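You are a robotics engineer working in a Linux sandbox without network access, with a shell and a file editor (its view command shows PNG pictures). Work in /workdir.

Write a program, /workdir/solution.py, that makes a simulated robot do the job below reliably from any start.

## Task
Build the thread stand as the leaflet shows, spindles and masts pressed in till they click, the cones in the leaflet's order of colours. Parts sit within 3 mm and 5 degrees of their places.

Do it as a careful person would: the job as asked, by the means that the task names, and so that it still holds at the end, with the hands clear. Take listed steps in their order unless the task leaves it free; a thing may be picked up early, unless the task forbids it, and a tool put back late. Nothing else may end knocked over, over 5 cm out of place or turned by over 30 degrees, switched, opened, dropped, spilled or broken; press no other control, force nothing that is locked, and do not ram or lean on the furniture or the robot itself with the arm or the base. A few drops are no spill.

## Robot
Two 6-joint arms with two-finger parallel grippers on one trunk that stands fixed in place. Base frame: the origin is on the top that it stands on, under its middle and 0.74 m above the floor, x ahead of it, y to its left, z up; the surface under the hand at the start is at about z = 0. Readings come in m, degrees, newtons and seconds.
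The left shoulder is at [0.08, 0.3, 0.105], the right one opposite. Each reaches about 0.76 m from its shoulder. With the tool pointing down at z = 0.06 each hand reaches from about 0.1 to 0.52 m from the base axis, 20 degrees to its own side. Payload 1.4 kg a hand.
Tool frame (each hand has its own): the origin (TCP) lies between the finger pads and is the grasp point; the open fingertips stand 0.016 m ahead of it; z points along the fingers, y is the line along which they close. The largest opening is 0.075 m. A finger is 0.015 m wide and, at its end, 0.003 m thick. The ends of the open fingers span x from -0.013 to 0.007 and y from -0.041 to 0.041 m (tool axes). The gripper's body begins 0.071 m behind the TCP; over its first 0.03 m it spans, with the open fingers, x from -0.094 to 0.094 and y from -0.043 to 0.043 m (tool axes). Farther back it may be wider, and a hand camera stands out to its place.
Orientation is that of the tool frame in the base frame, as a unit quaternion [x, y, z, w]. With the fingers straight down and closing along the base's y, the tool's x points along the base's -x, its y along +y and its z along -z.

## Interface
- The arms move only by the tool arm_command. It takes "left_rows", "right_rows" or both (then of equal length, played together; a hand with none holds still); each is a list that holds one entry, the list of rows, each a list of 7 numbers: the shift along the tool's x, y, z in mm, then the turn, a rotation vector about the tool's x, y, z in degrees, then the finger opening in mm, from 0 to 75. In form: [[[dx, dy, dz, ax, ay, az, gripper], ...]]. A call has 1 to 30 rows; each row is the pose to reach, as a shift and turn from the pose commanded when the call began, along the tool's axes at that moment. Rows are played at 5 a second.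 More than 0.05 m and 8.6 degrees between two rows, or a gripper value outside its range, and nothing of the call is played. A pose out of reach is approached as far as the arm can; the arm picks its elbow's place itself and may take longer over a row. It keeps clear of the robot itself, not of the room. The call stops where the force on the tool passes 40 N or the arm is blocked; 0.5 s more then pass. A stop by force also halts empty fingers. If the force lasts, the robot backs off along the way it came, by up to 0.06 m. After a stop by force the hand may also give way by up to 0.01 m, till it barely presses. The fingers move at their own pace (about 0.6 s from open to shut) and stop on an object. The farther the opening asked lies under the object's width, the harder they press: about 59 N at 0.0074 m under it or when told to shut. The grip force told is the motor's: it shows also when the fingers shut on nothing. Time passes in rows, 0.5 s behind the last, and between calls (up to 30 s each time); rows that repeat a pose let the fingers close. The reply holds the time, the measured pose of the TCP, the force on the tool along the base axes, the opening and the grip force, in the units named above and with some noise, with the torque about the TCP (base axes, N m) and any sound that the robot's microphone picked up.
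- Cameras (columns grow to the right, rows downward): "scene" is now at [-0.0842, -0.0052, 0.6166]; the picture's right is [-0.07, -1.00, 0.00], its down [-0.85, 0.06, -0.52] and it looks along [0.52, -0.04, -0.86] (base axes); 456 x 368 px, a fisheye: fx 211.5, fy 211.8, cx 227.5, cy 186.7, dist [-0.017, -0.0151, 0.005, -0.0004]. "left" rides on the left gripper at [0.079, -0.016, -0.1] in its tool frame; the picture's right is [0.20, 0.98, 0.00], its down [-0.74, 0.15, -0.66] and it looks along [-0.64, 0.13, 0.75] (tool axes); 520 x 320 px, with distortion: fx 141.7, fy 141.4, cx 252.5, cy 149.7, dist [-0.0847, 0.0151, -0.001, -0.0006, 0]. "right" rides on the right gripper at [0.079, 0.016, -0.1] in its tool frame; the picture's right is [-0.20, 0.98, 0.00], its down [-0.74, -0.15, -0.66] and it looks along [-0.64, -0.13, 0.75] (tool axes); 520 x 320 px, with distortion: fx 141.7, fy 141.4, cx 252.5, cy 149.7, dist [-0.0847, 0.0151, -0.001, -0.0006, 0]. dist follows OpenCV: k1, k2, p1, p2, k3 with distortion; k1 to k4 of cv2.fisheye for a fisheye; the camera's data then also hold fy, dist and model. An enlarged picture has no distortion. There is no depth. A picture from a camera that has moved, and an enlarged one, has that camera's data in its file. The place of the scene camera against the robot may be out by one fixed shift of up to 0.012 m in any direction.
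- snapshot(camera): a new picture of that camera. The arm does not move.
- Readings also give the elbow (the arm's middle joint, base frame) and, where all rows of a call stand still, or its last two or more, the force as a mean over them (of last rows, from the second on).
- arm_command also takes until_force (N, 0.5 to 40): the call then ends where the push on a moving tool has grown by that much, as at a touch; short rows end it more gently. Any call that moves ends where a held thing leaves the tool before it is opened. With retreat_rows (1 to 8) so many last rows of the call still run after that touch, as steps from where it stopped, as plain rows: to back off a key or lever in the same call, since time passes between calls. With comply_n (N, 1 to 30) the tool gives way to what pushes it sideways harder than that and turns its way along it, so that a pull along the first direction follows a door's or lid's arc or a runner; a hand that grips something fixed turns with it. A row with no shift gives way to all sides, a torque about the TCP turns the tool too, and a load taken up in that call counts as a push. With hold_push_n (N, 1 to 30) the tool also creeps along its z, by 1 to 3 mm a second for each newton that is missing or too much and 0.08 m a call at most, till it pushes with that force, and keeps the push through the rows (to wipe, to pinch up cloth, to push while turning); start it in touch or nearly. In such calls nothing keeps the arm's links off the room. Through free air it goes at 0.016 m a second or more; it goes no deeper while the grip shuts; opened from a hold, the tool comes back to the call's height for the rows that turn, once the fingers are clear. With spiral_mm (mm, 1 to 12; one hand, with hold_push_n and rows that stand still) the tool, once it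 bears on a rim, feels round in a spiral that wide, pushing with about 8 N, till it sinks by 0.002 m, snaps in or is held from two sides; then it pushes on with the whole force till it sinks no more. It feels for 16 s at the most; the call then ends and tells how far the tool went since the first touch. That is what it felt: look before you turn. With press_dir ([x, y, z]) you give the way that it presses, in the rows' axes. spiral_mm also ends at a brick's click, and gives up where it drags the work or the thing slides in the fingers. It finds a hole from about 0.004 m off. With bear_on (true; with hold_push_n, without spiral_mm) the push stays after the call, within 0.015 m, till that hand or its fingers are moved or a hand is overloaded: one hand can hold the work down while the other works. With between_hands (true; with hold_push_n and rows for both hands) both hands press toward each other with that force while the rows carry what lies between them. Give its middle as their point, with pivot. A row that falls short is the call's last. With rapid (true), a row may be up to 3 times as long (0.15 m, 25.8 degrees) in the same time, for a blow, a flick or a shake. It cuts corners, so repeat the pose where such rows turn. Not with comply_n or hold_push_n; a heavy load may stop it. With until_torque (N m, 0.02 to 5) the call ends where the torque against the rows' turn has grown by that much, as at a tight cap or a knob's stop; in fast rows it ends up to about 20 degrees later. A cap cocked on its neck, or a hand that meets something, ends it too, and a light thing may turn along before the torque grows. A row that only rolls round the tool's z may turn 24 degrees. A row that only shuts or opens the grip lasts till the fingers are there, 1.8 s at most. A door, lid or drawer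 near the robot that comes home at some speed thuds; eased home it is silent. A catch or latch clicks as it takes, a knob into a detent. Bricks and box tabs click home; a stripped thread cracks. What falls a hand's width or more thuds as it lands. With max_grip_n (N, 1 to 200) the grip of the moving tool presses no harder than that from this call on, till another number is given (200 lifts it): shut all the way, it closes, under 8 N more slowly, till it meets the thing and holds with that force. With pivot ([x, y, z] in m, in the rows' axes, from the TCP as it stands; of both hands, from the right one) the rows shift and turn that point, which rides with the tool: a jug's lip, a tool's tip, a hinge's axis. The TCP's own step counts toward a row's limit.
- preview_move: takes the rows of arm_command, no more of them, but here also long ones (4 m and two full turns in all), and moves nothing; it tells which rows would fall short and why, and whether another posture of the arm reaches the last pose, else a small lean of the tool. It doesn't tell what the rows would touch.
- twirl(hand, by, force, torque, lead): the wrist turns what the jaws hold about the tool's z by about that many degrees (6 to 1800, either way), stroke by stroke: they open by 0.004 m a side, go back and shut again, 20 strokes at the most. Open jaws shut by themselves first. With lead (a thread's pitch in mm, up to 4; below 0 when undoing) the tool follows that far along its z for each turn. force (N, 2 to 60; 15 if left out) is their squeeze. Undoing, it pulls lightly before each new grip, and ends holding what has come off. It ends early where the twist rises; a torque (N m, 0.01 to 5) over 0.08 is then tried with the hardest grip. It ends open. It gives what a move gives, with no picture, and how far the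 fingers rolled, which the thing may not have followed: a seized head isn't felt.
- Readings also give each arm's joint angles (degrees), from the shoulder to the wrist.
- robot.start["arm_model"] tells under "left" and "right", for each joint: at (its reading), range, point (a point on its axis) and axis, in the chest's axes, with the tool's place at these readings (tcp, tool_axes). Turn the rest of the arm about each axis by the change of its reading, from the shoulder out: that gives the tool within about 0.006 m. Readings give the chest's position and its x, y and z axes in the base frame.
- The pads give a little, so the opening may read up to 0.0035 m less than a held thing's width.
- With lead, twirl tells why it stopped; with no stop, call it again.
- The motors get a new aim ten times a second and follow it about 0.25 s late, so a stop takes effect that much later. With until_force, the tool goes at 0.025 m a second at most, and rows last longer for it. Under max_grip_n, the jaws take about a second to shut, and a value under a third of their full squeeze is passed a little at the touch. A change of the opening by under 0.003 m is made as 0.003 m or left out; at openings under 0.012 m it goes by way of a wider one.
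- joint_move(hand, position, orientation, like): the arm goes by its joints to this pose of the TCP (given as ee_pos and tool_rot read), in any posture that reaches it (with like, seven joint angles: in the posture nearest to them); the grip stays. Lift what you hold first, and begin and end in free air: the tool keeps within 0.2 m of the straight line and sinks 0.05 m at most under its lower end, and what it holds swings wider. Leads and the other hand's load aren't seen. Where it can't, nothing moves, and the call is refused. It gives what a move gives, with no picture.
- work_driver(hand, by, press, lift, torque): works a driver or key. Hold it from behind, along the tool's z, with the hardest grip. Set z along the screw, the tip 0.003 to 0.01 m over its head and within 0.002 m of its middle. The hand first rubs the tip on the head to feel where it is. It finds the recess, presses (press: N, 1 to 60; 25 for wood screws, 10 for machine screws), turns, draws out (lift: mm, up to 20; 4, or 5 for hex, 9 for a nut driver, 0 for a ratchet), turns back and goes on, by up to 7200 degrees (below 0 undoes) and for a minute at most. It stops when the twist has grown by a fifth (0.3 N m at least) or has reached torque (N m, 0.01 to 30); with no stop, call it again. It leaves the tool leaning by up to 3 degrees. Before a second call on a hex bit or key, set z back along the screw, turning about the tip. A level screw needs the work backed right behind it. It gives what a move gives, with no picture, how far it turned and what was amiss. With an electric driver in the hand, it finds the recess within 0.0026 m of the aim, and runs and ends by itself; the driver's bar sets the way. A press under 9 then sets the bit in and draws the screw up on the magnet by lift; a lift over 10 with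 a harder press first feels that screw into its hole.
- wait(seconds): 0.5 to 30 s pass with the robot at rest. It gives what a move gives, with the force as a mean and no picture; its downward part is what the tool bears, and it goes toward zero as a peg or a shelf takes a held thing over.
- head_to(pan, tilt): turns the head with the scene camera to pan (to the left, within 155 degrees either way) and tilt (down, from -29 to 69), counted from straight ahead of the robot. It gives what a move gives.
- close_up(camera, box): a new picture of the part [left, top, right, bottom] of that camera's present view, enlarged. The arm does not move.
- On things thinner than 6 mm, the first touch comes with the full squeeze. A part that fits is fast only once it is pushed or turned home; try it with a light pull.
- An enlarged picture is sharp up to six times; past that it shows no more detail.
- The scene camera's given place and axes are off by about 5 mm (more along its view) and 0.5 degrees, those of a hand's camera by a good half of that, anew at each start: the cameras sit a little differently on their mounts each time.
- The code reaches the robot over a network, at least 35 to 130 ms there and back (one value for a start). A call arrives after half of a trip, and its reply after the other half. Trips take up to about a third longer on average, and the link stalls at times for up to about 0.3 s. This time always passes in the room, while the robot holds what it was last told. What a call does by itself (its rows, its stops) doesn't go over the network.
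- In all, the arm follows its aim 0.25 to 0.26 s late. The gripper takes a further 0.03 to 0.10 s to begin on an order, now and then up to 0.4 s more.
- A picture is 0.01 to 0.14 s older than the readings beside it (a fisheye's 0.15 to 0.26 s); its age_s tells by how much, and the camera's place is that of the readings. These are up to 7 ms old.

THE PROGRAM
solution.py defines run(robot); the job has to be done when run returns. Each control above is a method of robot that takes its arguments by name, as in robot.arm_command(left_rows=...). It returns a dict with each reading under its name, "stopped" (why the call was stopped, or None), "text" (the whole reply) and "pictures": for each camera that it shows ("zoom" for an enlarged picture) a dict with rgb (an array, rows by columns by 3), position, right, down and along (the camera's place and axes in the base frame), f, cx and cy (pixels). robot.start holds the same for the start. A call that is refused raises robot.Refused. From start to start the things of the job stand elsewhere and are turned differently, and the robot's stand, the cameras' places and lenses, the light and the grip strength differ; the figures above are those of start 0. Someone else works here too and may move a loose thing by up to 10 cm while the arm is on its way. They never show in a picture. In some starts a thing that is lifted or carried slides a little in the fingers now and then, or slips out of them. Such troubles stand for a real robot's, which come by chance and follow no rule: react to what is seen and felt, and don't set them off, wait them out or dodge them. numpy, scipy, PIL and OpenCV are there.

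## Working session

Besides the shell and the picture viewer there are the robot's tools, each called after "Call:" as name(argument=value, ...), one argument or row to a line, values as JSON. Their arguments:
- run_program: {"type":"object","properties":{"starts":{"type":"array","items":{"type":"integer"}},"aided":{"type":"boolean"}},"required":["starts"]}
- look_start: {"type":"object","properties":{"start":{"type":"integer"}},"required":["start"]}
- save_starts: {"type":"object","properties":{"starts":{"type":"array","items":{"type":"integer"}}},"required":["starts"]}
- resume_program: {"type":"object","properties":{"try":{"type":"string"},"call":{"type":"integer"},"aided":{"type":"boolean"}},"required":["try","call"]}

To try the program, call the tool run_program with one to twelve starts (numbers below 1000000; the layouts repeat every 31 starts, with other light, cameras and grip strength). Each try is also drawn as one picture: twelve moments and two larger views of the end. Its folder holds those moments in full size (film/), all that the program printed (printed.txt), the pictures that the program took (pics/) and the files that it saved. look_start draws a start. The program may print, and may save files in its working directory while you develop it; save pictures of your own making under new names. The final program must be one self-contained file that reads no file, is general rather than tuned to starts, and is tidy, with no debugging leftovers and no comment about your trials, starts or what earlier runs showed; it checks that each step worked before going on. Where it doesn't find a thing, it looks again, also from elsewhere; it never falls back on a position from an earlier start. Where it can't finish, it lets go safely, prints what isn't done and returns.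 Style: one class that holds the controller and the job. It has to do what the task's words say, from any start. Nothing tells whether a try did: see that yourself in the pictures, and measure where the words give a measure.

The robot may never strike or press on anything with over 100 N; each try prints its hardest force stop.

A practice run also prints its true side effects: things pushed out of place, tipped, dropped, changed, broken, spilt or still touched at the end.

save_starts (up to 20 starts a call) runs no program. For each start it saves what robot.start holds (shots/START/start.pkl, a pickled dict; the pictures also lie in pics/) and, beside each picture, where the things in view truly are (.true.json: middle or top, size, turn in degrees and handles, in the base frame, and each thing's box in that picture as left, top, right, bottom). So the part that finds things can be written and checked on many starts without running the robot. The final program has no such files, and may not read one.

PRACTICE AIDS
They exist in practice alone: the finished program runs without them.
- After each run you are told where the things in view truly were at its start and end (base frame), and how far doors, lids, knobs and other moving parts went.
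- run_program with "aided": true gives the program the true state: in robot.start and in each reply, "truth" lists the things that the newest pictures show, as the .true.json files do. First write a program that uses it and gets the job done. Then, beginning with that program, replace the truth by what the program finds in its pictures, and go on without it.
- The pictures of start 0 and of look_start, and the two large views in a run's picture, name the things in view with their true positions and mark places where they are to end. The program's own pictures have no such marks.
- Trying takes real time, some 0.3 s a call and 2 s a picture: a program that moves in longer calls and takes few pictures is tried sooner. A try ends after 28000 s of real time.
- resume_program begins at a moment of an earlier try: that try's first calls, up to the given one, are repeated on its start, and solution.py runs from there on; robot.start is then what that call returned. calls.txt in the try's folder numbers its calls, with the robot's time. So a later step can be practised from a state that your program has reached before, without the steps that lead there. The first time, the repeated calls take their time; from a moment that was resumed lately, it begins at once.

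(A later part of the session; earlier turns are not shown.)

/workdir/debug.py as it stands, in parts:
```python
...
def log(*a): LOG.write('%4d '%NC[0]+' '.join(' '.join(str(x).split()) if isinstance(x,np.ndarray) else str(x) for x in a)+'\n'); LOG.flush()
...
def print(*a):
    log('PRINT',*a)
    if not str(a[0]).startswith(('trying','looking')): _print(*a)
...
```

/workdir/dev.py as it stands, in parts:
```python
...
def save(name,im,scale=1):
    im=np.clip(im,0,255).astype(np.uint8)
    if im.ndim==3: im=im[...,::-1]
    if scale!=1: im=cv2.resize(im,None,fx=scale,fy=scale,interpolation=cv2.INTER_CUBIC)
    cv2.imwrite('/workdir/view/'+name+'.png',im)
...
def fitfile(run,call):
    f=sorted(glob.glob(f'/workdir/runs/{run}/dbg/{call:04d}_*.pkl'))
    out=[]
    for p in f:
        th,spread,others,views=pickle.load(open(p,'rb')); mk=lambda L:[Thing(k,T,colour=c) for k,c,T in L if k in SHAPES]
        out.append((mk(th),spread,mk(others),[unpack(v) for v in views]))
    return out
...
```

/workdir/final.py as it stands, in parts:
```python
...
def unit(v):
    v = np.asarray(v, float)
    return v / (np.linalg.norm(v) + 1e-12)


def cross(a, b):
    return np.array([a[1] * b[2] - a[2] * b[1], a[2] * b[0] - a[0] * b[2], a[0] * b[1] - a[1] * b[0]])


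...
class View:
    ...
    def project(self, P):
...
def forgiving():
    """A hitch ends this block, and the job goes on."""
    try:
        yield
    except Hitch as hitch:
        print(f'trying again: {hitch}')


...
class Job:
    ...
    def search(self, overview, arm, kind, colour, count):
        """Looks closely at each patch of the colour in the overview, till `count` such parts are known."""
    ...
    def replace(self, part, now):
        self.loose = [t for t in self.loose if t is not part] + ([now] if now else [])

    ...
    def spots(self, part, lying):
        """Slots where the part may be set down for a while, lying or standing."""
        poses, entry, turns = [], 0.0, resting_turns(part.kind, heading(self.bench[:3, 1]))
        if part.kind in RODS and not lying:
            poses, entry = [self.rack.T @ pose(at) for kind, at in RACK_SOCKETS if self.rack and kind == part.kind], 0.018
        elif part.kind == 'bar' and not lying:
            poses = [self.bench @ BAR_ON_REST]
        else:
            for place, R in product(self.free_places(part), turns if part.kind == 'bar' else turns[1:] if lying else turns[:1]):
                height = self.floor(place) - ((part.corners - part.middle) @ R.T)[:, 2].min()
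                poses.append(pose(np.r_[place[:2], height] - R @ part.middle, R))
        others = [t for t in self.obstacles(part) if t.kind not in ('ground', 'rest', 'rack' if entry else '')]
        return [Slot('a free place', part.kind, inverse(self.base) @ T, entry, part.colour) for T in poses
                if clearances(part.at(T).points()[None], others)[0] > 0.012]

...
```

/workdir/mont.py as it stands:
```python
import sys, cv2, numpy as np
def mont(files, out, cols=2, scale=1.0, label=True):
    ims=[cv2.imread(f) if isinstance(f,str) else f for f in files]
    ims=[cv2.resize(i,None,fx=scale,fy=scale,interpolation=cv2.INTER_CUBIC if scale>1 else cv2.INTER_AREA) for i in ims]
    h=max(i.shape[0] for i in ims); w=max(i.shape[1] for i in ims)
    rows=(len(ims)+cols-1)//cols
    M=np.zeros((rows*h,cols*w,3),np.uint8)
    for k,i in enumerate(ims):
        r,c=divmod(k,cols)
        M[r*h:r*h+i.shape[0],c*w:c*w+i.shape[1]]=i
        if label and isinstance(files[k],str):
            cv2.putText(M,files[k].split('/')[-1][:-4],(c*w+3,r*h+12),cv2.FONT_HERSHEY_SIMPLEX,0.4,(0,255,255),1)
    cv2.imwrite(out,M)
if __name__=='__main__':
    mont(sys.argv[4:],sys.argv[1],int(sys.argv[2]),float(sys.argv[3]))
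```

Call:
run_program(
  starts=[31,32,33,34,35,37,38,39,40,44,46,47],
  aided=true,
)

```text
start 31: the program ran to its end; ended at 1942 s after 2400 calls; force stops 0; side effects: stand spindle4 is still touched; picture: runs/017_start31/film.png
truly, at the start (base frame, m): stand base middle [0.362, -0.108, 0.018], turned -90.0 degrees; cone holder middle [0.479, 0.061, 0.031], turned 14.0 degrees; machine cone middle [0.205, 0.073, 0.054], turned 69.0 degrees; cone holder middle [0.483, -0.034, 0.031], turned 0.0 degrees; machine cone middle [0.354, 0.225, 0.054], turned 32.0 degrees; cone holder middle [0.177, -0.208, 0.028], turned -135.0 degrees; machine cone middle [0.208, 0.205, 0.054], turned 154.0 degrees; cone holder middle [0.496, -0.106, 0.031], turned 115.0 degrees; machine cone middle [0.338, 0.127, 0.054], turned 150.0 degrees; cone holder middle [0.468, -0.217, 0.031], turned -156.0 degrees; machine cone middle [0.461, 0.208, 0.054], turned 71.0 degrees; guide bar middle [0.285, -0.067, 0.017], turned -90.0 degrees; spindle middle [0.248, -0.358, 0.071], turned 0.0 degrees; spindle middle [0.29, -0.358, 0.071], turned 0.0 degrees; spindle middle [0.332, -0.358, 0.071], turned 0.0 degrees; mast middle [0.458, -0.358, 0.104], turned 0.0 degrees
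truly, at the end (base frame, m): stand base middle [0.362, -0.108, 0.018], turned -90.0 degrees; cone holder middle [0.479, 0.06, 0.031], turned 14.0 degrees; machine cone middle [0.205, 0.073, 0.054], turned 69.0 degrees; cone holder middle [0.483, -0.035, 0.031], turned 0.0 degrees; machine cone middle [0.353, 0.225, 0.054], turned 32.0 degrees; cone holder middle [0.176, -0.208, 0.028], turned -135.0 degrees; machine cone middle [0.207, 0.205, 0.054], turned 154.0 degrees; cone holder middle [0.495, -0.107, 0.031], turned 115.0 degrees; machine cone middle [0.338, 0.127, 0.054], turned 150.0 degrees; cone holder middle [0.468, -0.215, 0.031], turned -156.0 degrees; machine cone middle [0.46, 0.208, 0.054], turned 71.0 degrees; guide bar middle [0.284, -0.067, 0.017], turned -90.0 degrees; spindle middle [0.371, 0.008, 0.065], turned 140.0 degrees; spindle middle [0.446, -0.232, 0.009], turned -150.0 degrees; spindle middle [0.371, -0.05, 0.065], turned 70.0 degrees; spindle middle [0.371, -0.108, 0.065], turned 60.0 degrees
CRASH ution.py", line 2118, in g
    if NC[0]==CAP: raise RuntimeError('call cap')
                   ^^^^^^^^^^^^^^^^^^^^^^^^^^^^^^
RuntimeError: call cap

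start 32: the program ran to its end; ended at 1844 s after 2400 calls; force stops 0; side effects: stand spindle1 is still touched; picture: runs/017_start32/film.png
truly, at the start (base frame, m): stand base middle [0.359, -0.103, 0.018], turned -90.0 degrees; cone holder middle [0.178, -0.055, 0.029], turned -167.0 degrees; machine cone middle [0.461, -0.018, 0.054], turned -134.0 degrees; cone holder middle [0.522, 0.152, 0.031], turned 133.0 degrees; machine cone middle [0.463, 0.229, 0.054], turned 151.0 degrees; cone holder middle [0.48, -0.103, 0.031], turned 0.0 degrees; machine cone middle [0.121, 0.082, 0.019], turned -100.0 degrees; cone holder middle [0.53, -0.423, 0.031], turned 108.0 degrees; machine cone middle [0.233, 0.231, 0.054], turned -10.0 degrees; cone holder middle [0.365, -0.429, 0.031], turned -158.0 degrees; machine cone middle [0.38, 0.176, 0.054], turned 114.0 degrees; guide bar middle [0.245, -0.103, 0.024], turned -90.0 degrees; spindle middle [0.244, -0.353, 0.071], turned 0.0 degrees; spindle middle [0.286, -0.353, 0.071], turned 0.0 degrees; spindle middle [0.328, -0.353, 0.071], turned 0.0 degrees; spindle middle [0.37, -0.353, 0.071], turned 0.0 degrees
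truly, at the end (base frame, m): stand base middle [0.359, -0.103, 0.018], turned -90.0 degrees; cone holder middle [0.178, -0.055, 0.029], turned -166.0 degrees; machine cone middle [0.461, -0.018, 0.054], turned -134.0 degrees; cone holder middle [0.523, 0.153, 0.031], turned 133.0 degrees; machine cone middle [0.464, 0.229, 0.054], turned 151.0 degrees; cone holder middle [0.481, -0.103, 0.031], turned 0.0 degrees; machine cone middle [0.121, 0.082, 0.019], turned -100.0 degrees; cone holder middle [0.531, -0.422, 0.031], turned 108.0 degrees; machine cone middle [0.234, 0.232, 0.054], turned -10.0 degrees; cone holder middle [0.366, -0.429, 0.031], turned -158.0 degrees; machine cone middle [0.381, 0.176, 0.054], turned 114.0 degrees; guide bar middle [0.246, -0.102, 0.024], turned -90.0 degrees; spindle middle [0.369, 0.013, 0.065], turned 130.0 degrees; spindle middle [0.368, -0.161, 0.083], turned -156.0 degrees; spindle middle [0.369, -0.045, 0.065], turned 70.0 degrees; spindle middle [0.369, -0.103, 0.065], turned 59.0 degrees
CRASH ution.py", line 2118, in g
    if NC[0]==CAP: raise RuntimeError('call cap')
                   ^^^^^^^^^^^^^^^^^^^^^^^^^^^^^^
RuntimeError: call cap

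start 33: the program ran to its end; ended at 737 s after 738 calls; force stops 0; side effects: none; picture: runs/017_start33/film.png
truly, at the start (base frame, m): stand base middle [0.35, -0.106, 0.018], turned -90.0 degrees; cone holder middle [0.468, 0.103, 0.031], turned -18.0 degrees; machine cone middle [0.477, 0.202, 0.054], turned -5.0 degrees; cone holder middle [0.474, 0.038, 0.031], turned -167.0 degrees; machine cone middle [0.235, 0.21, 0.054], turned -122.0 degrees; cone holder middle [0.471, -0.105, 0.031], turned 0.0 degrees; machine cone middle [0.197, 0.133, 0.054], turned -8.0 degrees; cone holder middle [0.47, -0.032, 0.031], turned 174.0 degrees; machine cone middle [0.314, 0.124, 0.054], turned -95.0 degrees; cone holder middle [0.414, -0.446, 0.031], turned -75.0 degrees; machine cone middle [0.381, 0.189, 0.054], turned 112.0 degrees; guide bar middle [0.203, -0.078, 0.017], turned 112.0 degrees; spindle middle [0.236, -0.357, 0.071], turned 0.0 degrees; spindle middle [0.278, -0.357, 0.071], turned 0.0 degrees; spindle middle [0.32, -0.356, 0.071], turned 0.0 degrees; mast middle [0.446, -0.356, 0.104], turned 0.0 degrees
truly, at the end (base frame, m): stand base middle [0.35, -0.106, 0.018], turned -90.0 degrees; cone holder middle [0.468, 0.102, 0.031], turned -18.0 degrees; machine cone middle [0.477, 0.202, 0.054], turned -5.0 degrees; cone holder middle [0.474, 0.038, 0.031], turned -167.0 degrees; machine cone middle [0.235, 0.21, 0.054], turned -122.0 degrees; cone holder middle [0.471, -0.106, 0.031], turned 0.0 degrees; machine cone middle [0.197, 0.133, 0.054], turned -8.0 degrees; cone holder middle [0.47, -0.033, 0.031], turned 174.0 degrees; machine cone middle [0.314, 0.124, 0.054], turned -95.0 degrees; cone holder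 middle [0.414, -0.446, 0.031], turned -75.0 degrees; machine cone middle [0.381, 0.189, 0.054], turned 112.0 degrees; guide bar middle [0.202, -0.078, 0.017], turned 112.0 degrees; spindle middle [0.358, 0.01, 0.065], turned 150.0 degrees; spindle middle [0.359, -0.048, 0.065], turned 71.0 degrees; spindle middle [0.359, -0.106, 0.065], turned 60.0 degrees; mast middle [0.446, -0.356, 0.104], turned 0.0 degrees
not done: spindle 4, spindle 5, holder 1, holder 2, holder 3, holder 4, holder 5, cone 1, cone 2, cone 3, cone 4, cone 5, mast 1, mast 2, the guide bar

start 34: the program ran to its end; ended at 1999 s after 2400 calls; force stops 0; side effects: stand spindle1 is still touched; picture: runs/017_start34/film.png
truly, at the start (base frame, m): stand base middle [0.358, -0.1, 0.018], turned -90.0 degrees; cone holder middle [0.483, 0.105, 0.031], turned 113.0 degrees; machine cone middle [0.314, 0.125, 0.054], turned -115.0 degrees; cone holder middle [0.174, 0.003, 0.029], turned -173.0 degrees; machine cone middle [0.269, 0.212, 0.054], turned -101.0 degrees; cone holder middle [0.47, -0.137, 0.031], turned -33.0 degrees; machine cone middle [0.118, 0.137, 0.019], turned -89.0 degrees; cone holder middle [0.478, -0.271, 0.031], turned 148.0 degrees; machine cone middle [0.476, 0.233, 0.054], turned 152.0 degrees; cone holder middle [0.452, -0.436, 0.031], turned -176.0 degrees; machine cone middle [0.341, 0.194, 0.054], turned -165.0 degrees; guide bar middle [0.262, -0.101, 0.024], turned -86.0 degrees; spindle middle [0.244, -0.35, 0.071], turned 0.0 degrees; spindle middle [0.286, -0.35, 0.071], turned 0.0 degrees; spindle middle [0.328, -0.35, 0.071], turned 0.0 degrees; spindle middle [0.37, -0.35, 0.071], turned 0.0 degrees
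truly, at the end (base frame, m): stand base middle [0.359, -0.1, 0.018], turned -90.0 degrees; cone holder middle [0.483, 0.105, 0.031], turned 114.0 degrees; machine cone middle [0.314, 0.125, 0.054], turned -115.0 degrees; cone holder middle [0.174, 0.003, 0.028], turned -173.0 degrees; machine cone middle [0.269, 0.212, 0.054], turned -101.0 degrees; cone holder middle [0.47, -0.137, 0.031], turned -33.0 degrees; machine cone middle [0.118, 0.137, 0.019], turned -89.0 degrees; cone holder middle [0.478, -0.271, 0.031], turned 148.0 degrees; machine cone middle [0.476, 0.233, 0.054], turned 152.0 degrees; cone holder middle [0.452, -0.436, 0.031], turned -176.0 degrees; machine cone middle [0.341, 0.194, 0.054], turned -165.0 degrees; guide bar middle [0.262, -0.101, 0.024], turned -86.0 degrees; spindle middle [0.37, -0.158, 0.085], turned 140.0 degrees; spindle middle [0.368, -0.1, 0.065], turned 60.0 degrees; mast middle [0.454, -0.35, 0.104], turned -1.0 degrees; mast middle [0.496, -0.35, 0.104], turned 0.0 degrees
CRASH ution.py", line 2118, in g
    if NC[0]==CAP: raise RuntimeError('call cap')
                   ^^^^^^^^^^^^^^^^^^^^^^^^^^^^^^
RuntimeError: call cap

start 35: the program ran to its end; ended at 830 s after 998 calls; force stops 1, the hardest at 50 N; side effects: none; picture: runs/017_start35/film.png
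truly, at the start (base frame, m): stand base middle [0.358, -0.1, 0.018], turned -90.0 degrees; cone holder middle [0.458, 0.062, 0.031], turned 177.0 degrees; machine cone middle [0.476, 0.233, 0.054], turned 156.0 degrees; cone holder middle [0.48, -0.027, 0.031], turned 0.0 degrees; machine cone middle [0.295, 0.212, 0.054], turned 50.0 degrees; cone holder middle [0.459, -0.239, 0.031], turned 42.0 degrees; machine cone middle [0.114, 0.092, 0.019], turned 92.0 degrees; cone holder middle [0.457, -0.115, 0.031], turned 150.0 degrees; machine cone middle [0.218, 0.208, 0.054], turned -173.0 degrees; machine cone middle [0.385, 0.247, 0.054], turned -37.0 degrees; guide bar middle [0.177, -0.17, 0.006], turned 90.0 degrees; spindle middle [0.244, -0.35, 0.071], turned 0.0 degrees; spindle middle [0.286, -0.35, 0.071], turned 0.0 degrees; spindle middle [0.328, -0.35, 0.071], turned 0.0 degrees; spindle middle [0.37, -0.35, 0.071], turned 0.0 degrees; mast middle [0.452, -0.344, 0.104], turned 0.0 degrees
truly, at the end (base frame, m): stand base middle [0.356, -0.101, 0.018], turned -91.0 degrees; cone holder middle [0.458, 0.062, 0.031], turned 177.0 degrees; machine cone middle [0.476, 0.233, 0.054], turned 155.0 degrees; cone holder middle [0.48, -0.027, 0.031], turned 0.0 degrees; machine cone middle [0.295, 0.212, 0.054], turned 50.0 degrees; cone holder middle [0.459, -0.238, 0.031], turned 41.0 degrees; machine cone middle [0.114, 0.092, 0.019], turned 92.0 degrees; cone holder middle [0.457, -0.115, 0.031], turned 149.0 degrees; machine cone middle [0.218, 0.208, 0.054], turned -173.0 degrees; cone holder middle [0.566, -0.399, 0.031], turned -44.0 degrees; machine cone middle [0.385, 0.247, 0.054], turned -37.0 degrees; guide bar middle [0.177, -0.17, 0.006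], turned 90.0 degrees; spindle middle [0.367, 0.015, 0.065], turned 129.0 degrees; spindle middle [0.429, -0.271, 0.009], turned -74.0 degrees; spindle middle [0.366, -0.043, 0.065], turned 69.0 degrees; spindle middle [0.365, -0.101, 0.065], turned 66.0 degrees
CRASH eld.T, MAST_HOLES if arm.held.kind == 'bar' else np.zeros((1, 3)))
                 ^^^^^^^^^^
AttributeError: 'NoneType' object has no attribute 'T'

start 37: the program ran to its end; ended at 1996 s after 2400 calls; force stops 0; side effects: stand spindle4 is still touched; picture: runs/017_start37/film.png
truly, at the start (base frame, m): stand base middle [0.358, -0.1, 0.018], turned -90.0 degrees; cone holder middle [0.483, 0.213, 0.031], turned -133.0 degrees; machine cone middle [0.494, 0.088, 0.054], turned -1.0 degrees; cone holder middle [0.461, -0.037, 0.031], turned 141.0 degrees; machine cone middle [0.255, 0.33, 0.019], turned 2.0 degrees; cone holder middle [0.467, -0.175, 0.031], turned 47.0 degrees; machine cone middle [0.295, 0.159, 0.054], turned 76.0 degrees; cone holder middle [0.574, -0.41, 0.031], turned 121.0 degrees; machine cone middle [0.113, 0.088, 0.019], turned 101.0 degrees; cone holder middle [0.479, -0.271, 0.031], turned 85.0 degrees; machine cone middle [0.41, 0.149, 0.054], turned 11.0 degrees; guide bar middle [0.185, -0.121, 0.012], turned -76.0 degrees; spindle middle [0.244, -0.35, 0.071], turned 0.0 degrees; spindle middle [0.286, -0.35, 0.071], turned 0.0 degrees; spindle middle [0.328, -0.35, 0.071], turned 0.0 degrees; spindle middle [0.37, -0.35, 0.071], turned 0.0 degrees
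truly, at the end (base frame, m): stand base middle [0.359, -0.1, 0.018], turned -90.0 degrees; cone holder middle [0.484, 0.213, 0.031], turned -133.0 degrees; machine cone middle [0.495, 0.088, 0.054], turned -1.0 degrees; cone holder middle [0.462, -0.037, 0.031], turned 141.0 degrees; machine cone middle [0.255, 0.33, 0.019], turned 2.0 degrees; cone holder middle [0.468, -0.175, 0.031], turned 47.0 degrees; machine cone middle [0.296, 0.159, 0.054], turned 76.0 degrees; cone holder middle [0.575, -0.41, 0.031], turned 121.0 degrees; machine cone middle [0.113, 0.088, 0.019], turned 101.0 degrees; cone holder middle [0.48, -0.271, 0.031], turned 85.0 degrees; machine cone middle [0.411, 0.149, 0.054], turned 11.0 degrees; guide bar middle [0.185, -0.121, 0.011], turned -76.0 degrees; spindle middle [0.369, 0.016, 0.065], turned 130.0 degrees; spindle middle [0.369, -0.158, 0.065], turned 70.0 degrees; spindle middle [0.369, -0.042, 0.065], turned 70.0 degrees; spindle middle [0.369, -0.1, 0.065], turned 70.0 degrees
CRASH ution.py", line 2118, in g
    if NC[0]==CAP: raise RuntimeError('call cap')
                   ^^^^^^^^^^^^^^^^^^^^^^^^^^^^^^
RuntimeError: call cap

start 38: the simulator could not run this start; take another

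start 39: the program ran to its end; ended at 1661 s after 1331 calls; force stops 0; side effects: stand board is still touched; picture: runs/017_start39/film.png
truly, at the start (base frame, m): stand base middle [0.345, -0.103, 0.018], turned -89.0 degrees; cone holder middle [0.485, -0.164, 0.031], turned -10.0 degrees; machine cone middle [0.42, 0.14, 0.054], turned 129.0 degrees; cone holder middle [0.455, -0.07, 0.031], turned -33.0 degrees; machine cone middle [0.311, 0.325, 0.019], turned 170.0 degrees; cone holder middle [0.439, 0.23, 0.031], turned 23.0 degrees; machine cone middle [0.237, 0.13, 0.054], turned 101.0 degrees; cone holder middle [0.17, -0.242, 0.029], turned -27.0 degrees; machine cone middle [0.324, 0.15, 0.054], turned -16.0 degrees; cone holder middle [0.476, -0.268, 0.031], turned 151.0 degrees; machine cone middle [0.193, 0.218, 0.054], turned 76.0 degrees; guide bar middle [0.231, -0.105, 0.024], turned -89.0 degrees; spindle middle [0.235, -0.355, 0.071], turned 1.0 degrees; spindle middle [0.277, -0.355, 0.071], turned 1.0 degrees; spindle middle [0.319, -0.354, 0.071], turned 1.0 degrees; mast middle [0.445, -0.351, 0.104], turned 1.0 degrees
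truly, at the end (base frame, m): stand base middle [0.345, -0.103, 0.018], turned -89.0 degrees; cone holder middle [0.353, -0.045, 0.055], turned 21.0 degrees; machine cone middle [0.351, 0.013, 0.082], turned 79.0 degrees; cone holder middle [0.354, -0.103, 0.055], turned -12.0 degrees; machine cone middle [0.352, -0.045, 0.082], turned 73.0 degrees; cone holder middle [0.351, 0.013, 0.055], turned -47.0 degrees; machine cone middle [0.355, -0.103, 0.082], turned 93.0 degrees; machine cone middle [0.356, -0.161, 0.082], turned -24.0 degrees; machine cone middle [0.357, -0.219, 0.082], turned 48.0 degrees; guide bar middle [0.231, -0.105, 0.024], turned -89.0 degrees; mast middle [0.351, 0.052, 0.098], turned 83.0 degrees; mast middle [0.305, 0.153, 0.011], turned 136.0 degrees; thread stand board middle [0.451, -0.101, 0.003], turned -89.0 degrees; knurled nut middle [0.255, -0.65, 0.085], turned -90.0 degrees; bar rest middle [0.231, -0.105, 0.012], turned -89.0 degrees; cracked drive wheel middle [0.255, -0.65, 0.069], turned 0.0 degrees
CRASH eld.T, MAST_HOLES if arm.held.kind == 'bar' else np.zeros((1, 3)))
                 ^^^^^^^^^^
AttributeError: 'NoneType' object has no attribute 'T'

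start 40: the program ran to its end; ended at 541 s after 510 calls; force stops 0; side effects: none; picture: runs/017_start40/film.png
truly, at the start (base frame, m): stand base middle [0.351, -0.117, 0.018], turned -88.0 degrees; cone holder middle [0.447, 0.029, 0.031], turned 148.0 degrees; machine cone middle [0.432, 0.215, 0.054], turned 32.0 degrees; cone holder middle [0.47, -0.04, 0.031], turned 2.0 degrees; machine cone middle [0.181, 0.083, 0.054], turned 135.0 degrees; cone holder middle [0.473, -0.113, 0.031], turned 2.0 degrees; machine cone middle [0.445, 0.127, 0.054], turned -82.0 degrees; cone holder middle [0.476, -0.186, 0.031], turned 2.0 degrees; machine cone middle [0.21, 0.299, 0.019], turned -179.0 degrees; cone holder middle [0.587, -0.407, 0.031], turned -110.0 degrees; machine cone middle [0.356, 0.195, 0.054], turned -158.0 degrees; guide bar middle [0.248, -0.148, 0.024], turned -92.0 degrees; spindle middle [0.246, -0.372, 0.071], turned 2.0 degrees; spindle middle [0.288, -0.37, 0.071], turned 2.0 degrees; spindle middle [0.33, -0.368, 0.071], turned 2.0 degrees; spindle middle [0.372, -0.367, 0.071], turned 2.0 degrees
truly, at the end (base frame, m): stand base middle [0.351, -0.117, 0.018], turned -88.0 degrees; cone holder middle [0.447, 0.029, 0.031], turned 148.0 degrees; machine cone middle [0.432, 0.215, 0.054], turned 32.0 degrees; cone holder middle [0.47, -0.04, 0.031], turned 2.0 degrees; machine cone middle [0.181, 0.083, 0.054], turned 135.0 degrees; cone holder middle [0.473, -0.113, 0.031], turned 2.0 degrees; machine cone middle [0.445, 0.127, 0.054], turned -82.0 degrees; cone holder middle [0.476, -0.186, 0.031], turned 2.0 degrees; machine cone middle [0.21, 0.299, 0.019], turned -179.0 degrees; cone holder middle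 [0.587, -0.407, 0.031], turned -110.0 degrees; machine cone middle [0.356, 0.195, 0.054], turned -158.0 degrees; guide bar middle [0.248, -0.148, 0.024], turned -92.0 degrees; spindle middle [0.247, -0.374, 0.071], turned 100.0 degrees; mast middle [0.498, -0.362, 0.104], turned 2.0 degrees; spindle block middle [0.372, -0.367, 0.021], turned -88.0 degrees; new drive wheel middle [0.235, -0.53, 0.028], turned 0.0 degrees
CRASH eld.T, MAST_HOLES if arm.held.kind == 'bar' else np.zeros((1, 3)))
                 ^^^^^^^^^^
AttributeError: 'NoneType' object has no attribute 'T'

start 44: the program ran to its end; ended at 1850 s after 2400 calls; force stops 0; side effects: stand spindle1 is still touched; picture: runs/017_start44/film.png
truly, at the start (base frame, m): stand base middle [0.351, -0.106, 0.018], turned -89.0 degrees; cone holder middle [0.471, 0.041, 0.031], turned 1.0 degrees; machine cone middle [0.351, 0.312, 0.019], turned -163.0 degrees; cone holder middle [0.279, 0.143, 0.031], turned 99.0 degrees; machine cone middle [0.233, 0.214, 0.054], turned 125.0 degrees; cone holder middle [0.491, -0.03, 0.031], turned 6.0 degrees; machine cone middle [0.185, 0.067, 0.054], turned 75.0 degrees; cone holder middle [0.462, -0.113, 0.031], turned 93.0 degrees; machine cone middle [0.475, 0.176, 0.054], turned 152.0 degrees; cone holder middle [0.386, -0.432, 0.031], turned 114.0 degrees; machine cone middle [0.347, 0.116, 0.054], turned 66.0 degrees; guide bar middle [0.237, -0.108, 0.024], turned -89.0 degrees; spindle middle [0.239, -0.358, 0.071], turned 1.0 degrees; spindle middle [0.281, -0.357, 0.071], turned 1.0 degrees; spindle middle [0.323, -0.357, 0.071], turned 1.0 degrees; spindle middle [0.365, -0.356, 0.071], turned 1.0 degrees
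truly, at the end (base frame, m): stand base middle [0.351, -0.106, 0.018], turned -90.0 degrees; cone holder middle [0.471, 0.041, 0.031], turned 1.0 degrees; machine cone middle [0.351, 0.312, 0.019], turned -163.0 degrees; cone holder middle [0.279, 0.143, 0.031], turned 99.0 degrees; machine cone middle [0.234, 0.215, 0.054], turned 125.0 degrees; cone holder middle [0.491, -0.03, 0.031], turned 6.0 degrees; machine cone middle [0.185, 0.067, 0.054], turned 75.0 degrees; cone holder middle [0.463, -0.113, 0.031], turned 93.0 degrees; machine cone middle [0.475, 0.176, 0.054], turned 152.0 degrees; cone holder middle [0.387, -0.432, 0.031], turned 114.0 degrees; machine cone middle [0.348, 0.117, 0.054], turned 66.0 degrees; guide bar middle [0.238, -0.107, 0.024], turned -89.0 degrees; spindle middle [0.36, 0.01, 0.065], turned 130.0 degrees; spindle middle [0.363, -0.163, 0.088], turned -34.0 degrees; spindle middle [0.36, -0.048, 0.065], turned 60.0 degrees; spindle middle [0.431, -0.3, 0.009], turned 64.0 degrees
CRASH ution.py", line 2118, in g
    if NC[0]==CAP: raise RuntimeError('call cap')
                   ^^^^^^^^^^^^^^^^^^^^^^^^^^^^^^
RuntimeError: call cap

start 46: the program ran to its end; ended at 1880 s after 2400 calls; force stops 0; side effects: stand spindle1 is still touched; picture: runs/017_start46/film.png
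truly, at the start (base frame, m): stand base middle [0.349, -0.11, 0.018], turned -92.0 degrees; cone holder middle [0.476, 0.031, 0.031], turned -2.0 degrees; machine cone middle [0.45, 0.215, 0.054], turned -180.0 degrees; cone holder middle [0.473, -0.042, 0.031], turned -2.0 degrees; machine cone middle [0.279, 0.312, 0.019], turned -12.0 degrees; cone holder middle [0.471, -0.254, 0.031], turned -80.0 degrees; machine cone middle [0.207, 0.201, 0.054], turned -147.0 degrees; cone holder middle [0.443, -0.105, 0.031], turned -92.0 degrees; machine cone middle [0.364, 0.104, 0.054], turned -19.0 degrees; cone holder middle [0.358, -0.451, 0.031], turned 53.0 degrees; machine cone middle [0.485, 0.102, 0.054], turned -41.0 degrees; guide bar middle [0.236, -0.106, 0.024], turned -92.0 degrees; spindle middle [0.225, -0.355, 0.071], turned -2.0 degrees; spindle middle [0.267, -0.357, 0.071], turned -2.0 degrees; spindle middle [0.309, -0.359, 0.071], turned -2.0 degrees; spindle middle [0.351, -0.36, 0.071], turned -2.0 degrees
truly, at the end (base frame, m): stand base middle [0.35, -0.11, 0.018], turned -92.0 degrees; cone holder middle [0.477, 0.031, 0.031], turned -2.0 degrees; machine cone middle [0.451, 0.215, 0.054], turned -180.0 degrees; cone holder middle [0.474, -0.042, 0.031], turned -2.0 degrees; machine cone middle [0.279, 0.312, 0.019], turned -12.0 degrees; cone holder middle [0.472, -0.254, 0.031], turned -80.0 degrees; machine cone middle [0.207, 0.201, 0.054], turned -147.0 degrees; cone holder middle [0.444, -0.105, 0.031], turned -92.0 degrees; machine cone middle [0.365, 0.105, 0.054], turned -19.0 degrees; cone holder middle [0.359, -0.451, 0.031], turned 53.0 degrees; machine cone middle [0.486, 0.102, 0.054], turned -41.0 degrees; guide bar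 middle [0.236, -0.106, 0.024], turned -92.0 degrees; spindle middle [0.364, 0.006, 0.065], turned 143.0 degrees; spindle middle [0.349, -0.361, 0.095], turned -107.0 degrees; spindle middle [0.362, -0.052, 0.065], turned 68.0 degrees; spindle middle [0.36, -0.11, 0.065], turned 58.0 degrees
CRASH ution.py", line 2118, in g
    if NC[0]==CAP: raise RuntimeError('call cap')
                   ^^^^^^^^^^^^^^^^^^^^^^^^^^^^^^
RuntimeError: call cap

start 47: the program ran to its end; ended at 274 s after 251 calls; force stops 0; side effects: stand bar is still touched; picture: runs/017_start47/film.png
truly, at the start (base frame, m): stand base middle [0.344, -0.114, 0.018], turned -91.0 degrees; cone holder middle [0.433, 0.249, 0.029], turned 111.0 degrees; machine cone middle [0.189, 0.202, 0.054], turned -110.0 degrees; cone holder middle [0.466, -0.042, 0.031], turned -1.0 degrees; machine cone middle [0.342, 0.303, 0.019], turned 178.0 degrees; cone holder middle [0.465, -0.115, 0.031], turned -1.0 degrees; machine cone middle [0.109, 0.105, 0.019], turned -104.0 degrees; cone holder middle [0.458, -0.232, 0.031], turned 167.0 degrees; machine cone middle [0.321, 0.132, 0.054], turned 140.0 degrees; cone holder middle [0.556, -0.375, 0.031], turned 33.0 degrees; machine cone middle [0.471, 0.138, 0.054], turned -84.0 degrees; guide bar middle [0.23, -0.113, 0.024], turned -91.0 degrees; spindle middle [0.227, -0.363, 0.071], turned -1.0 degrees; spindle middle [0.269, -0.364, 0.071], turned -1.0 degrees; spindle middle [0.311, -0.364, 0.071], turned -1.0 degrees; spindle middle [0.353, -0.364, 0.071], turned -1.0 degrees
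truly, at the end (base frame, m): stand base middle [0.344, -0.114, 0.018], turned -91.0 degrees; cone holder middle [0.433, 0.249, 0.029], turned 111.0 degrees; machine cone middle [0.189, 0.202, 0.054], turned -110.0 degrees; cone holder middle [0.466, -0.042, 0.031], turned -1.0 degrees; machine cone middle [0.342, 0.303, 0.019], turned 178.0 degrees; cone holder middle [0.465, -0.115, 0.031], turned -1.0 degrees; machine cone middle [0.109, 0.105, 0.019], turned -104.0 degrees; cone holder middle [0.458, -0.232, 0.031], turned 167.0 degrees; machine cone middle [0.321, 0.132, 0.054], turned 140.0 degrees; cone holder middle [0.556, -0.375, 0.031], turned 33.0 degrees; machine cone middle [0.471, 0.138, 0.054], turned -84.0 degrees; guide bar middle [0.245, -0.107, 0.039], turned -82.0 degrees; spindle middle [0.135, -0.07, 0.003], turned -44.0 degrees; mast middle [0.437, -0.365, 0.104], turned -1.0 degrees; mast middle [0.479, -0.366, 0.104], turned -1.0 degrees; bar rest middle [0.23, -0.114, 0.012], turned -91.0 degrees
CRASH eld.T, MAST_HOLES if arm.held.kind == 'bar' else np.zeros((1, 3)))
                 ^^^^^^^^^^
AttributeError: 'NoneType' object has no attribute 'T'
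```

```bash
cd /workdir; for s in 35 40 47; do tail -32 runs/017_start$s/log.txt | grep -v "^    \|debug\|in g$" | cut -c1-170 | tail -16; echo; done
```

```text
  File "solution.py", line 2089, in run
  File "solution.py", line 2084, in build
  File "solution.py", line 2047, in carry_out
  File "solution.py", line 2027, in put
  File "solution.py", line 1461, in set_fingers
  File "solution.py", line 2206, in ppress
  File "solution.py", line 1922, in guiding_points
AttributeError: 'NoneType' object has no attribute 'T'

 998 END holder [ 90. 165. 1.] 0 | cone [105. 336. 24.] 0 | holder [114. 76. 1.] 0 | cone [-75. 312. 24.] 0 | holder [ 97. -135. 1.] 0 | cone [-254. 189. -11.] 95 | holde

  File "solution.py", line 2089, in run
  File "solution.py", line 2084, in build
  File "solution.py", line 2047, in carry_out
  File "solution.py", line 2027, in put
  File "solution.py", line 1461, in set_fingers
  File "solution.py", line 2206, in ppress
  File "solution.py", line 1922, in guiding_points
AttributeError: 'NoneType' object has no attribute 'T'

 510 END holder [ 92. 143. 1.] 0 | cone [ 84. 329. 24.] 0 | holder [113. 73. 1.] 0 | cone [-172. 206. 24.] 0 | holder [113. -0. 1.] 0 | cone [ 94. 241. 24.] 0 | holder [1

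  File "solution.py", line 2089, in run
  File "solution.py", line 2084, in build
  File "solution.py", line 2047, in carry_out
  File "solution.py", line 2027, in put
  File "solution.py", line 1461, in set_fingers
  File "solution.py", line 2206, in ppress
  File "solution.py", line 1922, in guiding_points
AttributeError: 'NoneType' object has no attribute 'T'

 251 END holder [ 74. 364. -1.] 12 | cone [-169. 313. 24.] 0 | holder [112. 74. 1.] 0 | cone [-18. 417. -11.] 95 | holder [112. 1. 1.] 0 | cone [-247. 215. -11.] 95 | hol
```

```bash
cd /workdir && cat > rep2.py <<'E'
"""events of a run: python3 rep2.py 017 start [from] [to]"""
import sys,re
L=open(f'/workdir/runs/{sys.argv[1]}_start{sys.argv[2]}/log.txt').read().split('\n')
a=int(sys.argv[3]) if len(sys.argv)>3 else 0; b=int(sys.argv[4]) if len(sys.argv)>4 else 99999
pat=sys.argv[5] if len(sys.argv)>5 else r'===|PRINT|found (spindle|mast)'
for l in L:
    if l[:4].strip().isdigit() and a<=int(l[:4])<=b and re.search(pat,l):
        print(re.sub(r'\s+',' ',l.replace('a free place','free').replace('trying again:','').replace('PRINT','!').replace('. ',' ').replace('.]',']').replace('=== ','').replace(' steel',''))[:165])
E
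for s in 31 32 33; do echo "-- $s"; python3 rep2.py 017 $s 0 900 | head -22; done
```

```text
-- 31
 65 spindle -> spindle 1 0s cost 2.0 right [ 265 -355 70] lean 0 grip 20/82 | take 0.9 p[ 265 -355 102] hd -60 tilt 20 open 30 | put 0.3 p[387 11 96] hd 80 tilt 20
 131 spindle -> spindle 2 0s cost 0.8 right [ 307 -355 71] lean 1 grip 15/82 | take 0.0 p[ 307 -355 102] hd 2 tilt 15 open 30 | put 0.2 p[387 -47 96] hd 70 tilt 15
 142 ! FORCED DROP spindle p[ 392 -214 162] hd 39 tilt 15
 143 ! the held thing left the tool (forced)
 184 found spindle [ 463.8 -224.3 9.7] lean 91 match 0.57 seen 0.69 TE [-0.7 3.1 0.7] 90 2s
 185 spindle -> spindle 2 0s cost 0.8 right [ 349 -355 71] lean 1 grip 15/82 | take 0.0 p[ 349 -355 102] hd 2 tilt 15 open 30 | put 0.2 p[387 -47 96] hd 70 tilt 15
 222 spindle -> spindle 3 0s cost 0.9 right [ 391 -354 71] lean 1 grip 15/82 | take 0.0 p[ 391 -355 102] hd 1 tilt 15 open 30 | put 0.3 p[ 388 -105 96] hd 60 tilt 15
 256 spindle -> spindle 4 1s cost 2.3 right [ 433 -354 71] lean 0 grip 25/82 | take 0.8 p[ 433 -354 102] hd 1 tilt 25 open 30 | put 0.4 p[ 388 -163 96] hd 50 tilt 25
 266 ! FORCED DROP spindle p[ 426 -266 147] hd 23 tilt 24
 267 ! the held thing left the tool (forced)
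 296 found spindle [ 386.7 -225.4 31 ] lean 93 match 0.61 seen 1.00 TE none 6s
 296 spindle -> free 16s cost 32.1 right [ 387 -225 31] lean 93 grip 100/64 | take 18.0 p[ 396 -236 44] hd -48 tilt 7 open 30 | put 11.1 p[160 -26 17] hd 0 tilt 10
 314 ! the right arm stopped: out of reach
 351 found spindle [145.2 -29.1 2.8] lean 91 match 0.72 seen 1.00 TE none 7s
 351 spindle -> spindle 4 18s cost 11.2 right [145 -29 3] lean 91 grip 80/85 | take 4.0 p[145 5 17] hd -90 tilt 11 open 30 | put 4.0 p[ 379 -174 99] hd 50 tilt 80
 550 ! spindle 4 does not go in
 727 ! spindle 4 does not go in
 766 spindle -> spindle 4 0s cost 0.9 right [ 349 -348 70] lean 7 grip 15/82 | take 0.0 p[ 349 -344 102] hd -27 tilt 16 open 30 | put 0.3 p[ 388 -163 96] hd 60 tilt 
-- 32
 63 spindle -> spindle 1 0s cost 2.1 right [ 249 -354 71] lean 1 grip 20/82 | take 1.0 p[ 249 -354 102] hd -51 tilt 19 open 21 | put 0.3 p[377 10 96] hd 79 tilt 20
 101 spindle -> spindle 2 0s cost 0.8 right [ 291 -355 71] lean 1 grip 15/82 | take 0.0 p[ 292 -355 102] hd 1 tilt 14 open 30 | put 0.3 p[376 -48 96] hd 69 tilt 15
 113 ! FORCED DROP spindle p[ 433 -216 360] hd 2 tilt 50
 114 ! the held thing left the tool (forced)
 142 found spindle [ 444.2 -273.1 7.1] lean 92 match 0.73 seen 0.96 TE [ 0.6 1.3 -1.9] 90 6s
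 142 spindle -> spindle 2 0s cost 0.8 right [ 333 -355 70] lean 1 grip 15/82 | take 0.0 p[ 333 -355 102] hd 1 tilt 14 open 30 | put 0.3 p[376 -48 96] hd 69 tilt 15
 198 spindle -> spindle 3 0s cost 0.8 right [ 375 -355 71] lean 1 grip 15/82 | take 0.0 p[ 375 -355 102] hd 1 tilt 14 open 30 | put 0.2 p[ 376 -106 96] hd 59 tilt 15
 242 spindle -> spindle 4 0s cost 2.4 right [ 417 -356 71] lean 1 grip 25/82 | take 1.0 p[ 417 -356 102] hd 1 tilt 24 open 30 | put 0.3 p[ 375 -164 96] hd 49 tilt 25
 254 ! FORCED DROP spindle p[ 405 -247 150] hd 28 tilt 25
 255 ! the held thing left the tool (forced)
 284 found spindle [ 455.9 -201 8.2] lean 93 match 0.73 seen 1.00 TE none 6s
 284 spindle -> free 24s cost 24.7 right [ 444 -273 7] lean 92 grip 90/66 | take 8.4 p[ 449 -258 20] hd -36 tilt 8 open 30 | put 13.5 p[ 107 -114 16] hd 114 tilt 0
 330 spindle -> spindle 4 0s cost 0.9 right [ 375 -356 71] lean 1 grip 15/82 | take 0.1 p[ 375 -356 102] hd 1 tilt 14 open 30 | put 0.3 p[ 375 -164 96] hd 59 tilt 15
 616 ! spindle 4 does not go in
 869 ! spindle 4 does not go in
-- 33
 59 spindle -> spindle 1 0s cost 1.5 right [ 226 -367 71] lean 1 grip 15/82 | take 0.7 p[ 226 -367 102] hd -71 tilt 14 open 30 | put 0.3 p[351 -1 96] hd 80 tilt 15
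 124 spindle -> spindle 2 0s cost 0.8 right [ 268 -367 71] lean 1 grip 10/82 | take 0.1 p[ 268 -367 102] hd 3 tilt 10 open 30 | put 0.3 p[351 -59 96] hd 70 tilt 10
 134 ! FORCED DROP spindle p[ 324 -410 342] hd -38 tilt 48
 135 ! the held thing left the tool (forced)
 223 spindle -> spindle 2 0s cost 0.8 right [ 310 -367 71] lean 1 grip 10/82 | take 0.1 p[ 310 -367 102] hd 4 tilt 9 open 30 | put 0.3 p[351 -59 96] hd 70 tilt 10
 340 spindle -> spindle 3 0s cost 0.8 right [ 352 -367 71] lean 1 grip 15/82 | take 0.1 p[ 352 -367 102] hd 2 tilt 14 open 30 | put 0.2 p[ 351 -117 96] hd 60 tilt 15
 463 spindle -> spindle 4 1s cost 2.2 right [ 393 -367 71] lean 1 grip 25/82 | take 0.8 p[ 394 -367 102] hd 1 tilt 24 open 30 | put 0.3 p[ 351 -175 96] hd 50 tilt 25
 473 ! FORCED DROP spindle p[ 362 -195 156] hd 44 tilt 24
 474 ! the held thing left the tool (forced)
 563 ! looking again: there is no way to take a spindle
 649 ! looking again: there is no way to take a spindle
 735 ! looking again: there is no way to take a spindle
 737 ! not done: spindle 4, spindle 5, holder 1, holder 2, holder 3, holder 4, holder 5, cone 1, cone 2, cone 3, cone 4, cone 5, mast 1, mast 2, the guide bar
```

```bash
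cd /workdir && python3 rep2.py 017 32 284 420 '===|PRINT|fit|dip|press|fingers|TEXT|AIM' | head -60
```

```text
 284 spindle -> free 24s cost 24.7 right [ 444 -273 7] lean 92 grip 90/66 | take 8.4 p[ 449 -258 20] hd -36 tilt 8 open 30 | put 13.5 p[ 107 -114 16] hd 114 tilt 0
 289 fit spindle d [ 8.3 -4.5 -3.7] [0.7 0.7 0.5] m 0.67 s 0.98 dr [0.9 0 0.7] nv 2 c [ 452.1 -277.4 3.7] lean 91.2 TE [ 2.5 0 -5.3] 90
 289 fit spindle d [10.7 -1 -4.6] [2.2 4 0.3] m 0.67 s 0.98 dr [ 0.9 0.6 -0.6] nv 2 c [ 454.5 -273.9 2.8] lean 91.2 TE [ 4.9 3.5 -6.2] 90
 289 fit spindle d [-0.1 -0 0.1] [-0.2 -0.4 -0 ] m 0.67 s 0.98 dr [0.6 0.6 0.6] nv 2 c [ 454.3 -274 2.9] lean 91.2 TE [ 4.8 3.5 -6.1] 90
 293 fit spindle d [-0.5 1.2 -0.5] [ 0.4 -0.3 0.3] m 0.69 s 0.88 dr [0 0.1 0.6] nv 2 c [ 452.1 -276.1 4.2] lean 90.7 TE [ 2.6 1.3 -4.8] 90
 293 fit spindle d [-0.7 1.2 -0.5] [ 0.2 -0.9 0.3] m 0.70 s 0.86 dr [ 0.1 -0 0.7] nv 2 c [ 452 -276 4.3] lean 90.6 TE [ 2.5 1.4 -4.7] 90
 293 fit spindle d [-0.2 0.1 0.2] [-0.1 0.3 -0.2] m 0.69 s 0.88 dr [0.1 0 0.5] nv 2 c [ 452 -276.1 4.3] lean 90.8 TE [ 2.4 1.4 -4.7] 90
 297 fingers 4.4
 303 fit spindle d [-2.4 -3.2 -2.2] [-1.7 1.7 0 ] m 0.52 s 0.80 dr [0 0 0] nv 2 c [ 376.4 -352.8 104.9] lean 2.3 TE [5.6 3.8 0.9] 178
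 304 AIM free
 307 fit spindle d [ 0 -0 -2.1] [-0 0.1 -0 ] m 0.55 s 0.81 dr [-0 -0 0] nv 2 c [ 376.4 -352.9 102.8] lean 2.4 TE [ 5.7 3.7 -1.2] 178
 311 fit spindle d [-4.7 -2.3 0.6] [ 0.2 0 -0.1] m 0.79 s 0.69 dr [-0 -0 0] nv 2 c [ 369.9 -358.8 95.5] lean 0.6 TE [ 0.2 -0.2 0.5] 179
 316 fit spindle d [ 0.2 0.1 -0.5] [ 0 -0.1 0.1] m 0.78 s 0.68 dr [-0 -0.2 0.1] nv 2 c [ 374.4 -355.4 94.8] lean 0.9 TE [-0.3 0.3 -0.2] 179
 317 dip [ 0.7 -0.7 6.4] -> [-0.2 0.1 -6.9]
 320 fingers 30.3
 326 fit rack d [0 0 0] [0 0 0] m 0.55 s 1.00 dr [0 0 0] nv 1 c [ 374.4 -354.8 22 ] lean 0.0 
 327 fit spindle d [-0 0.1 0 ] [ 0.1 -2 0 ] m 0.19 s 0.68 dr [0 0 0] nv 1 c [ 246.7 -353.6 70.5] lean 2.0 TE none
 328 fit spindle d [0.1 0.5 0.2] [-1.4 -6 0 ] m 0.30 s 0.68 dr [0 0 0] nv 1 c [ 285.2 -352.3 70.5] lean 6.2 TE none
 329 fit spindle d [-0.2 -0.2 0 ] [-0.9 0.8 0 ] m 0.16 s 0.70 dr [0 0 0] nv 1 c [ 333 -353.8 70.5] lean 1.3 TE none
 330 fit spindle d [-0.3 -0.5 0 ] [0.5 0.8 0 ] m 0.62 s 0.71 dr [0 0 0] nv 1 c [ 374.9 -355.7 70.5] lean 0.9 TE [-4.8 4 0.5] 172
 330 spindle -> spindle 4 0s cost 0.9 right [ 375 -356 71] lean 1 grip 15/82 | take 0.1 p[ 375 -356 102] hd 1 tilt 14 open 30 | put 0.3 p[ 375 -164 96] hd 59 tilt 15
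 334 fit spindle d [0 0 0.4] [4.2 5.3 0 ] m 0.72 s 0.72 dr [-0.2 0.1 0.4] nv 2 c [ 379.6 -359.3 70.5] lean 7.7 TE [-0.1 0.4 0.5] 172
 346 fingers 4.4
 351 fit spindle d [ 0.6 -1.3 -1.7] [-0.3 -0.5 -0 ] m 0.68 s 0.68 dr [-0.1 -0 -0.1] nv 2 c [ 372.7 -167.4 95.6] lean 0.3 TE [0 0.2 0.6] 180
 352 AIM spindle 4
 355 fit spindle d [ 0 0 -0.3] [ 0 -0 -0.1] m 0.69 s 0.68 dr [-0.1 -0 -0 ] nv 2 c [ 372.6 -167.4 95.3] lean 0.2 TE [-0 0.2 0.3] 180
 360 fit spindle d [-0.2 -0.2 0.5] [ 0 0 -0] m 0.65 s 0.67 dr [-0.1 -0 -0 ] nv 2 c [ 375.1 -163.9 87 ] lean 1.2 TE [-0.6 -0.3 1 ] 179
 361 dip [0.8 0.1 6.5] -> [-0.7 -0.1 -4.7]
 363 press [-2.3 -1.9 0.4] F [2.3 0.5 5.3] w 4.4
 364 press [-1.5 -2 -0.3] F [1.5 0.8 8.9] w 4.4
 365 press [-1.3 -2 -0.8] F [ 1.9 -0.5 13.8] w 4.4
 366 press [-1.5 -2.3 -1.2] F [-0.1 -0.4 14.8] w 4.4
 367 press [-1.5 -2.3 -1.5] F [ 0.6 0.4 17.7] w 4.4
 368 press [-0.8 -2.4 -1.7] F [ 0.2 -0.8 20.6] w 4.4
 369 press [-1.7 -2.5 -3.4] F [-0.4 0.8 22 ] w 4.4
 370 press [-1.4 -2 -5.3] F [ 0.2 -0.1 25.5] w 4.4
 371 press [ 0.4 -1 -7.8] F [ 0.1 0.5 29.1] w 4.8
 372 press [ 0.6 0.6 -8.5] F [-2.7 -1.3 31.2] w 4.8
 373 press [ 4.7 2.5 -1.4] F [1.3 0.5 7.1] w 4.8
 375 AIM spindle 4
 378 fit spindle d [-1.6 -0.8 0.7] [-0.7 1.1 -0.2] m 0.68 s 0.66 dr [ 0 -0 -0] nv 2 c [ 374.1 -163.9 88.6] lean 1.4 TE [-0.6 -0.3 -0.4] 178
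 389 fit spindle d [-0.3 -0.3 -0.6] [ 0 0.1 -0.2] m 0.67 s 0.67 dr [0 0 0] nv 2 c [ 376.7 -164 88.4] lean 1.0 TE [-1 -0.4 -0.6] 179
 400 fit spindle d [-0.1 0.2 0.9] [0.2 0.2 0 ] m 0.65 s 0.66 dr [-0.1 -0.1 -0 ] nv 2 c [ 377.4 -162.2 91.4] lean 0.5 TE [-0.3 -0.5 0.4] 179
 411 fit spindle d [-0.2 -0.2 0.5] [-0 0 -0.1] m 0.66 s 0.66 dr [-0.1 -0 -0.1] nv 2 c [ 376.9 -162.4 90.9] lean 0.8 TE [-0.9 0.3 0.9] 179
```

```bash
cd /workdir && cat > t36.py <<'E'
from dev import *
def straight(v,th,px=0.00015,w=0.009,ext=0.012):
    ax=th.T[:3,2]; side=unit(cross(ax,v.eye-th.centre))
    P=th.centre+np.arange(-th.height/2-ext,th.height/2+ext,px)[None,:,None]*ax+np.arange(-w,w,px)[:,None,None]*side
    return cv2.remap(v.rgb,v.project(P).astype(np.float32),None,cv2.INTER_CUBIC)
if __name__=='__main__':
  ims=[]
  for a in sys.argv[1:]:
    run,call=a.split(':'); F=fitfile(run,int(call))[-1]
    for v in F[3]: ims.append(straight(v,F[0][1]))
  W=max(i.shape[1] for i in ims)
  save('m',np.vstack([np.pad(i,((0,2),(0,W-i.shape[1]),(0,0))) for i in ims]))
E
python3 t36.py 017_start32:293 017_start32:351 017_start32:67 2>&1 | tail -3; python3 rep2.py 017 32 60 70 fit
```

```text
 67 fit spindle d [ 0.3 -0.1 -0 ] [ 0 -0.3 0 ] m 0.74 s 0.64 dr [-0 0.8 -0.5] nv 2 c [ 249.2 -354.2 70.5] lean 0.6 TE [-0.5 0.2 -0.5] 0
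```

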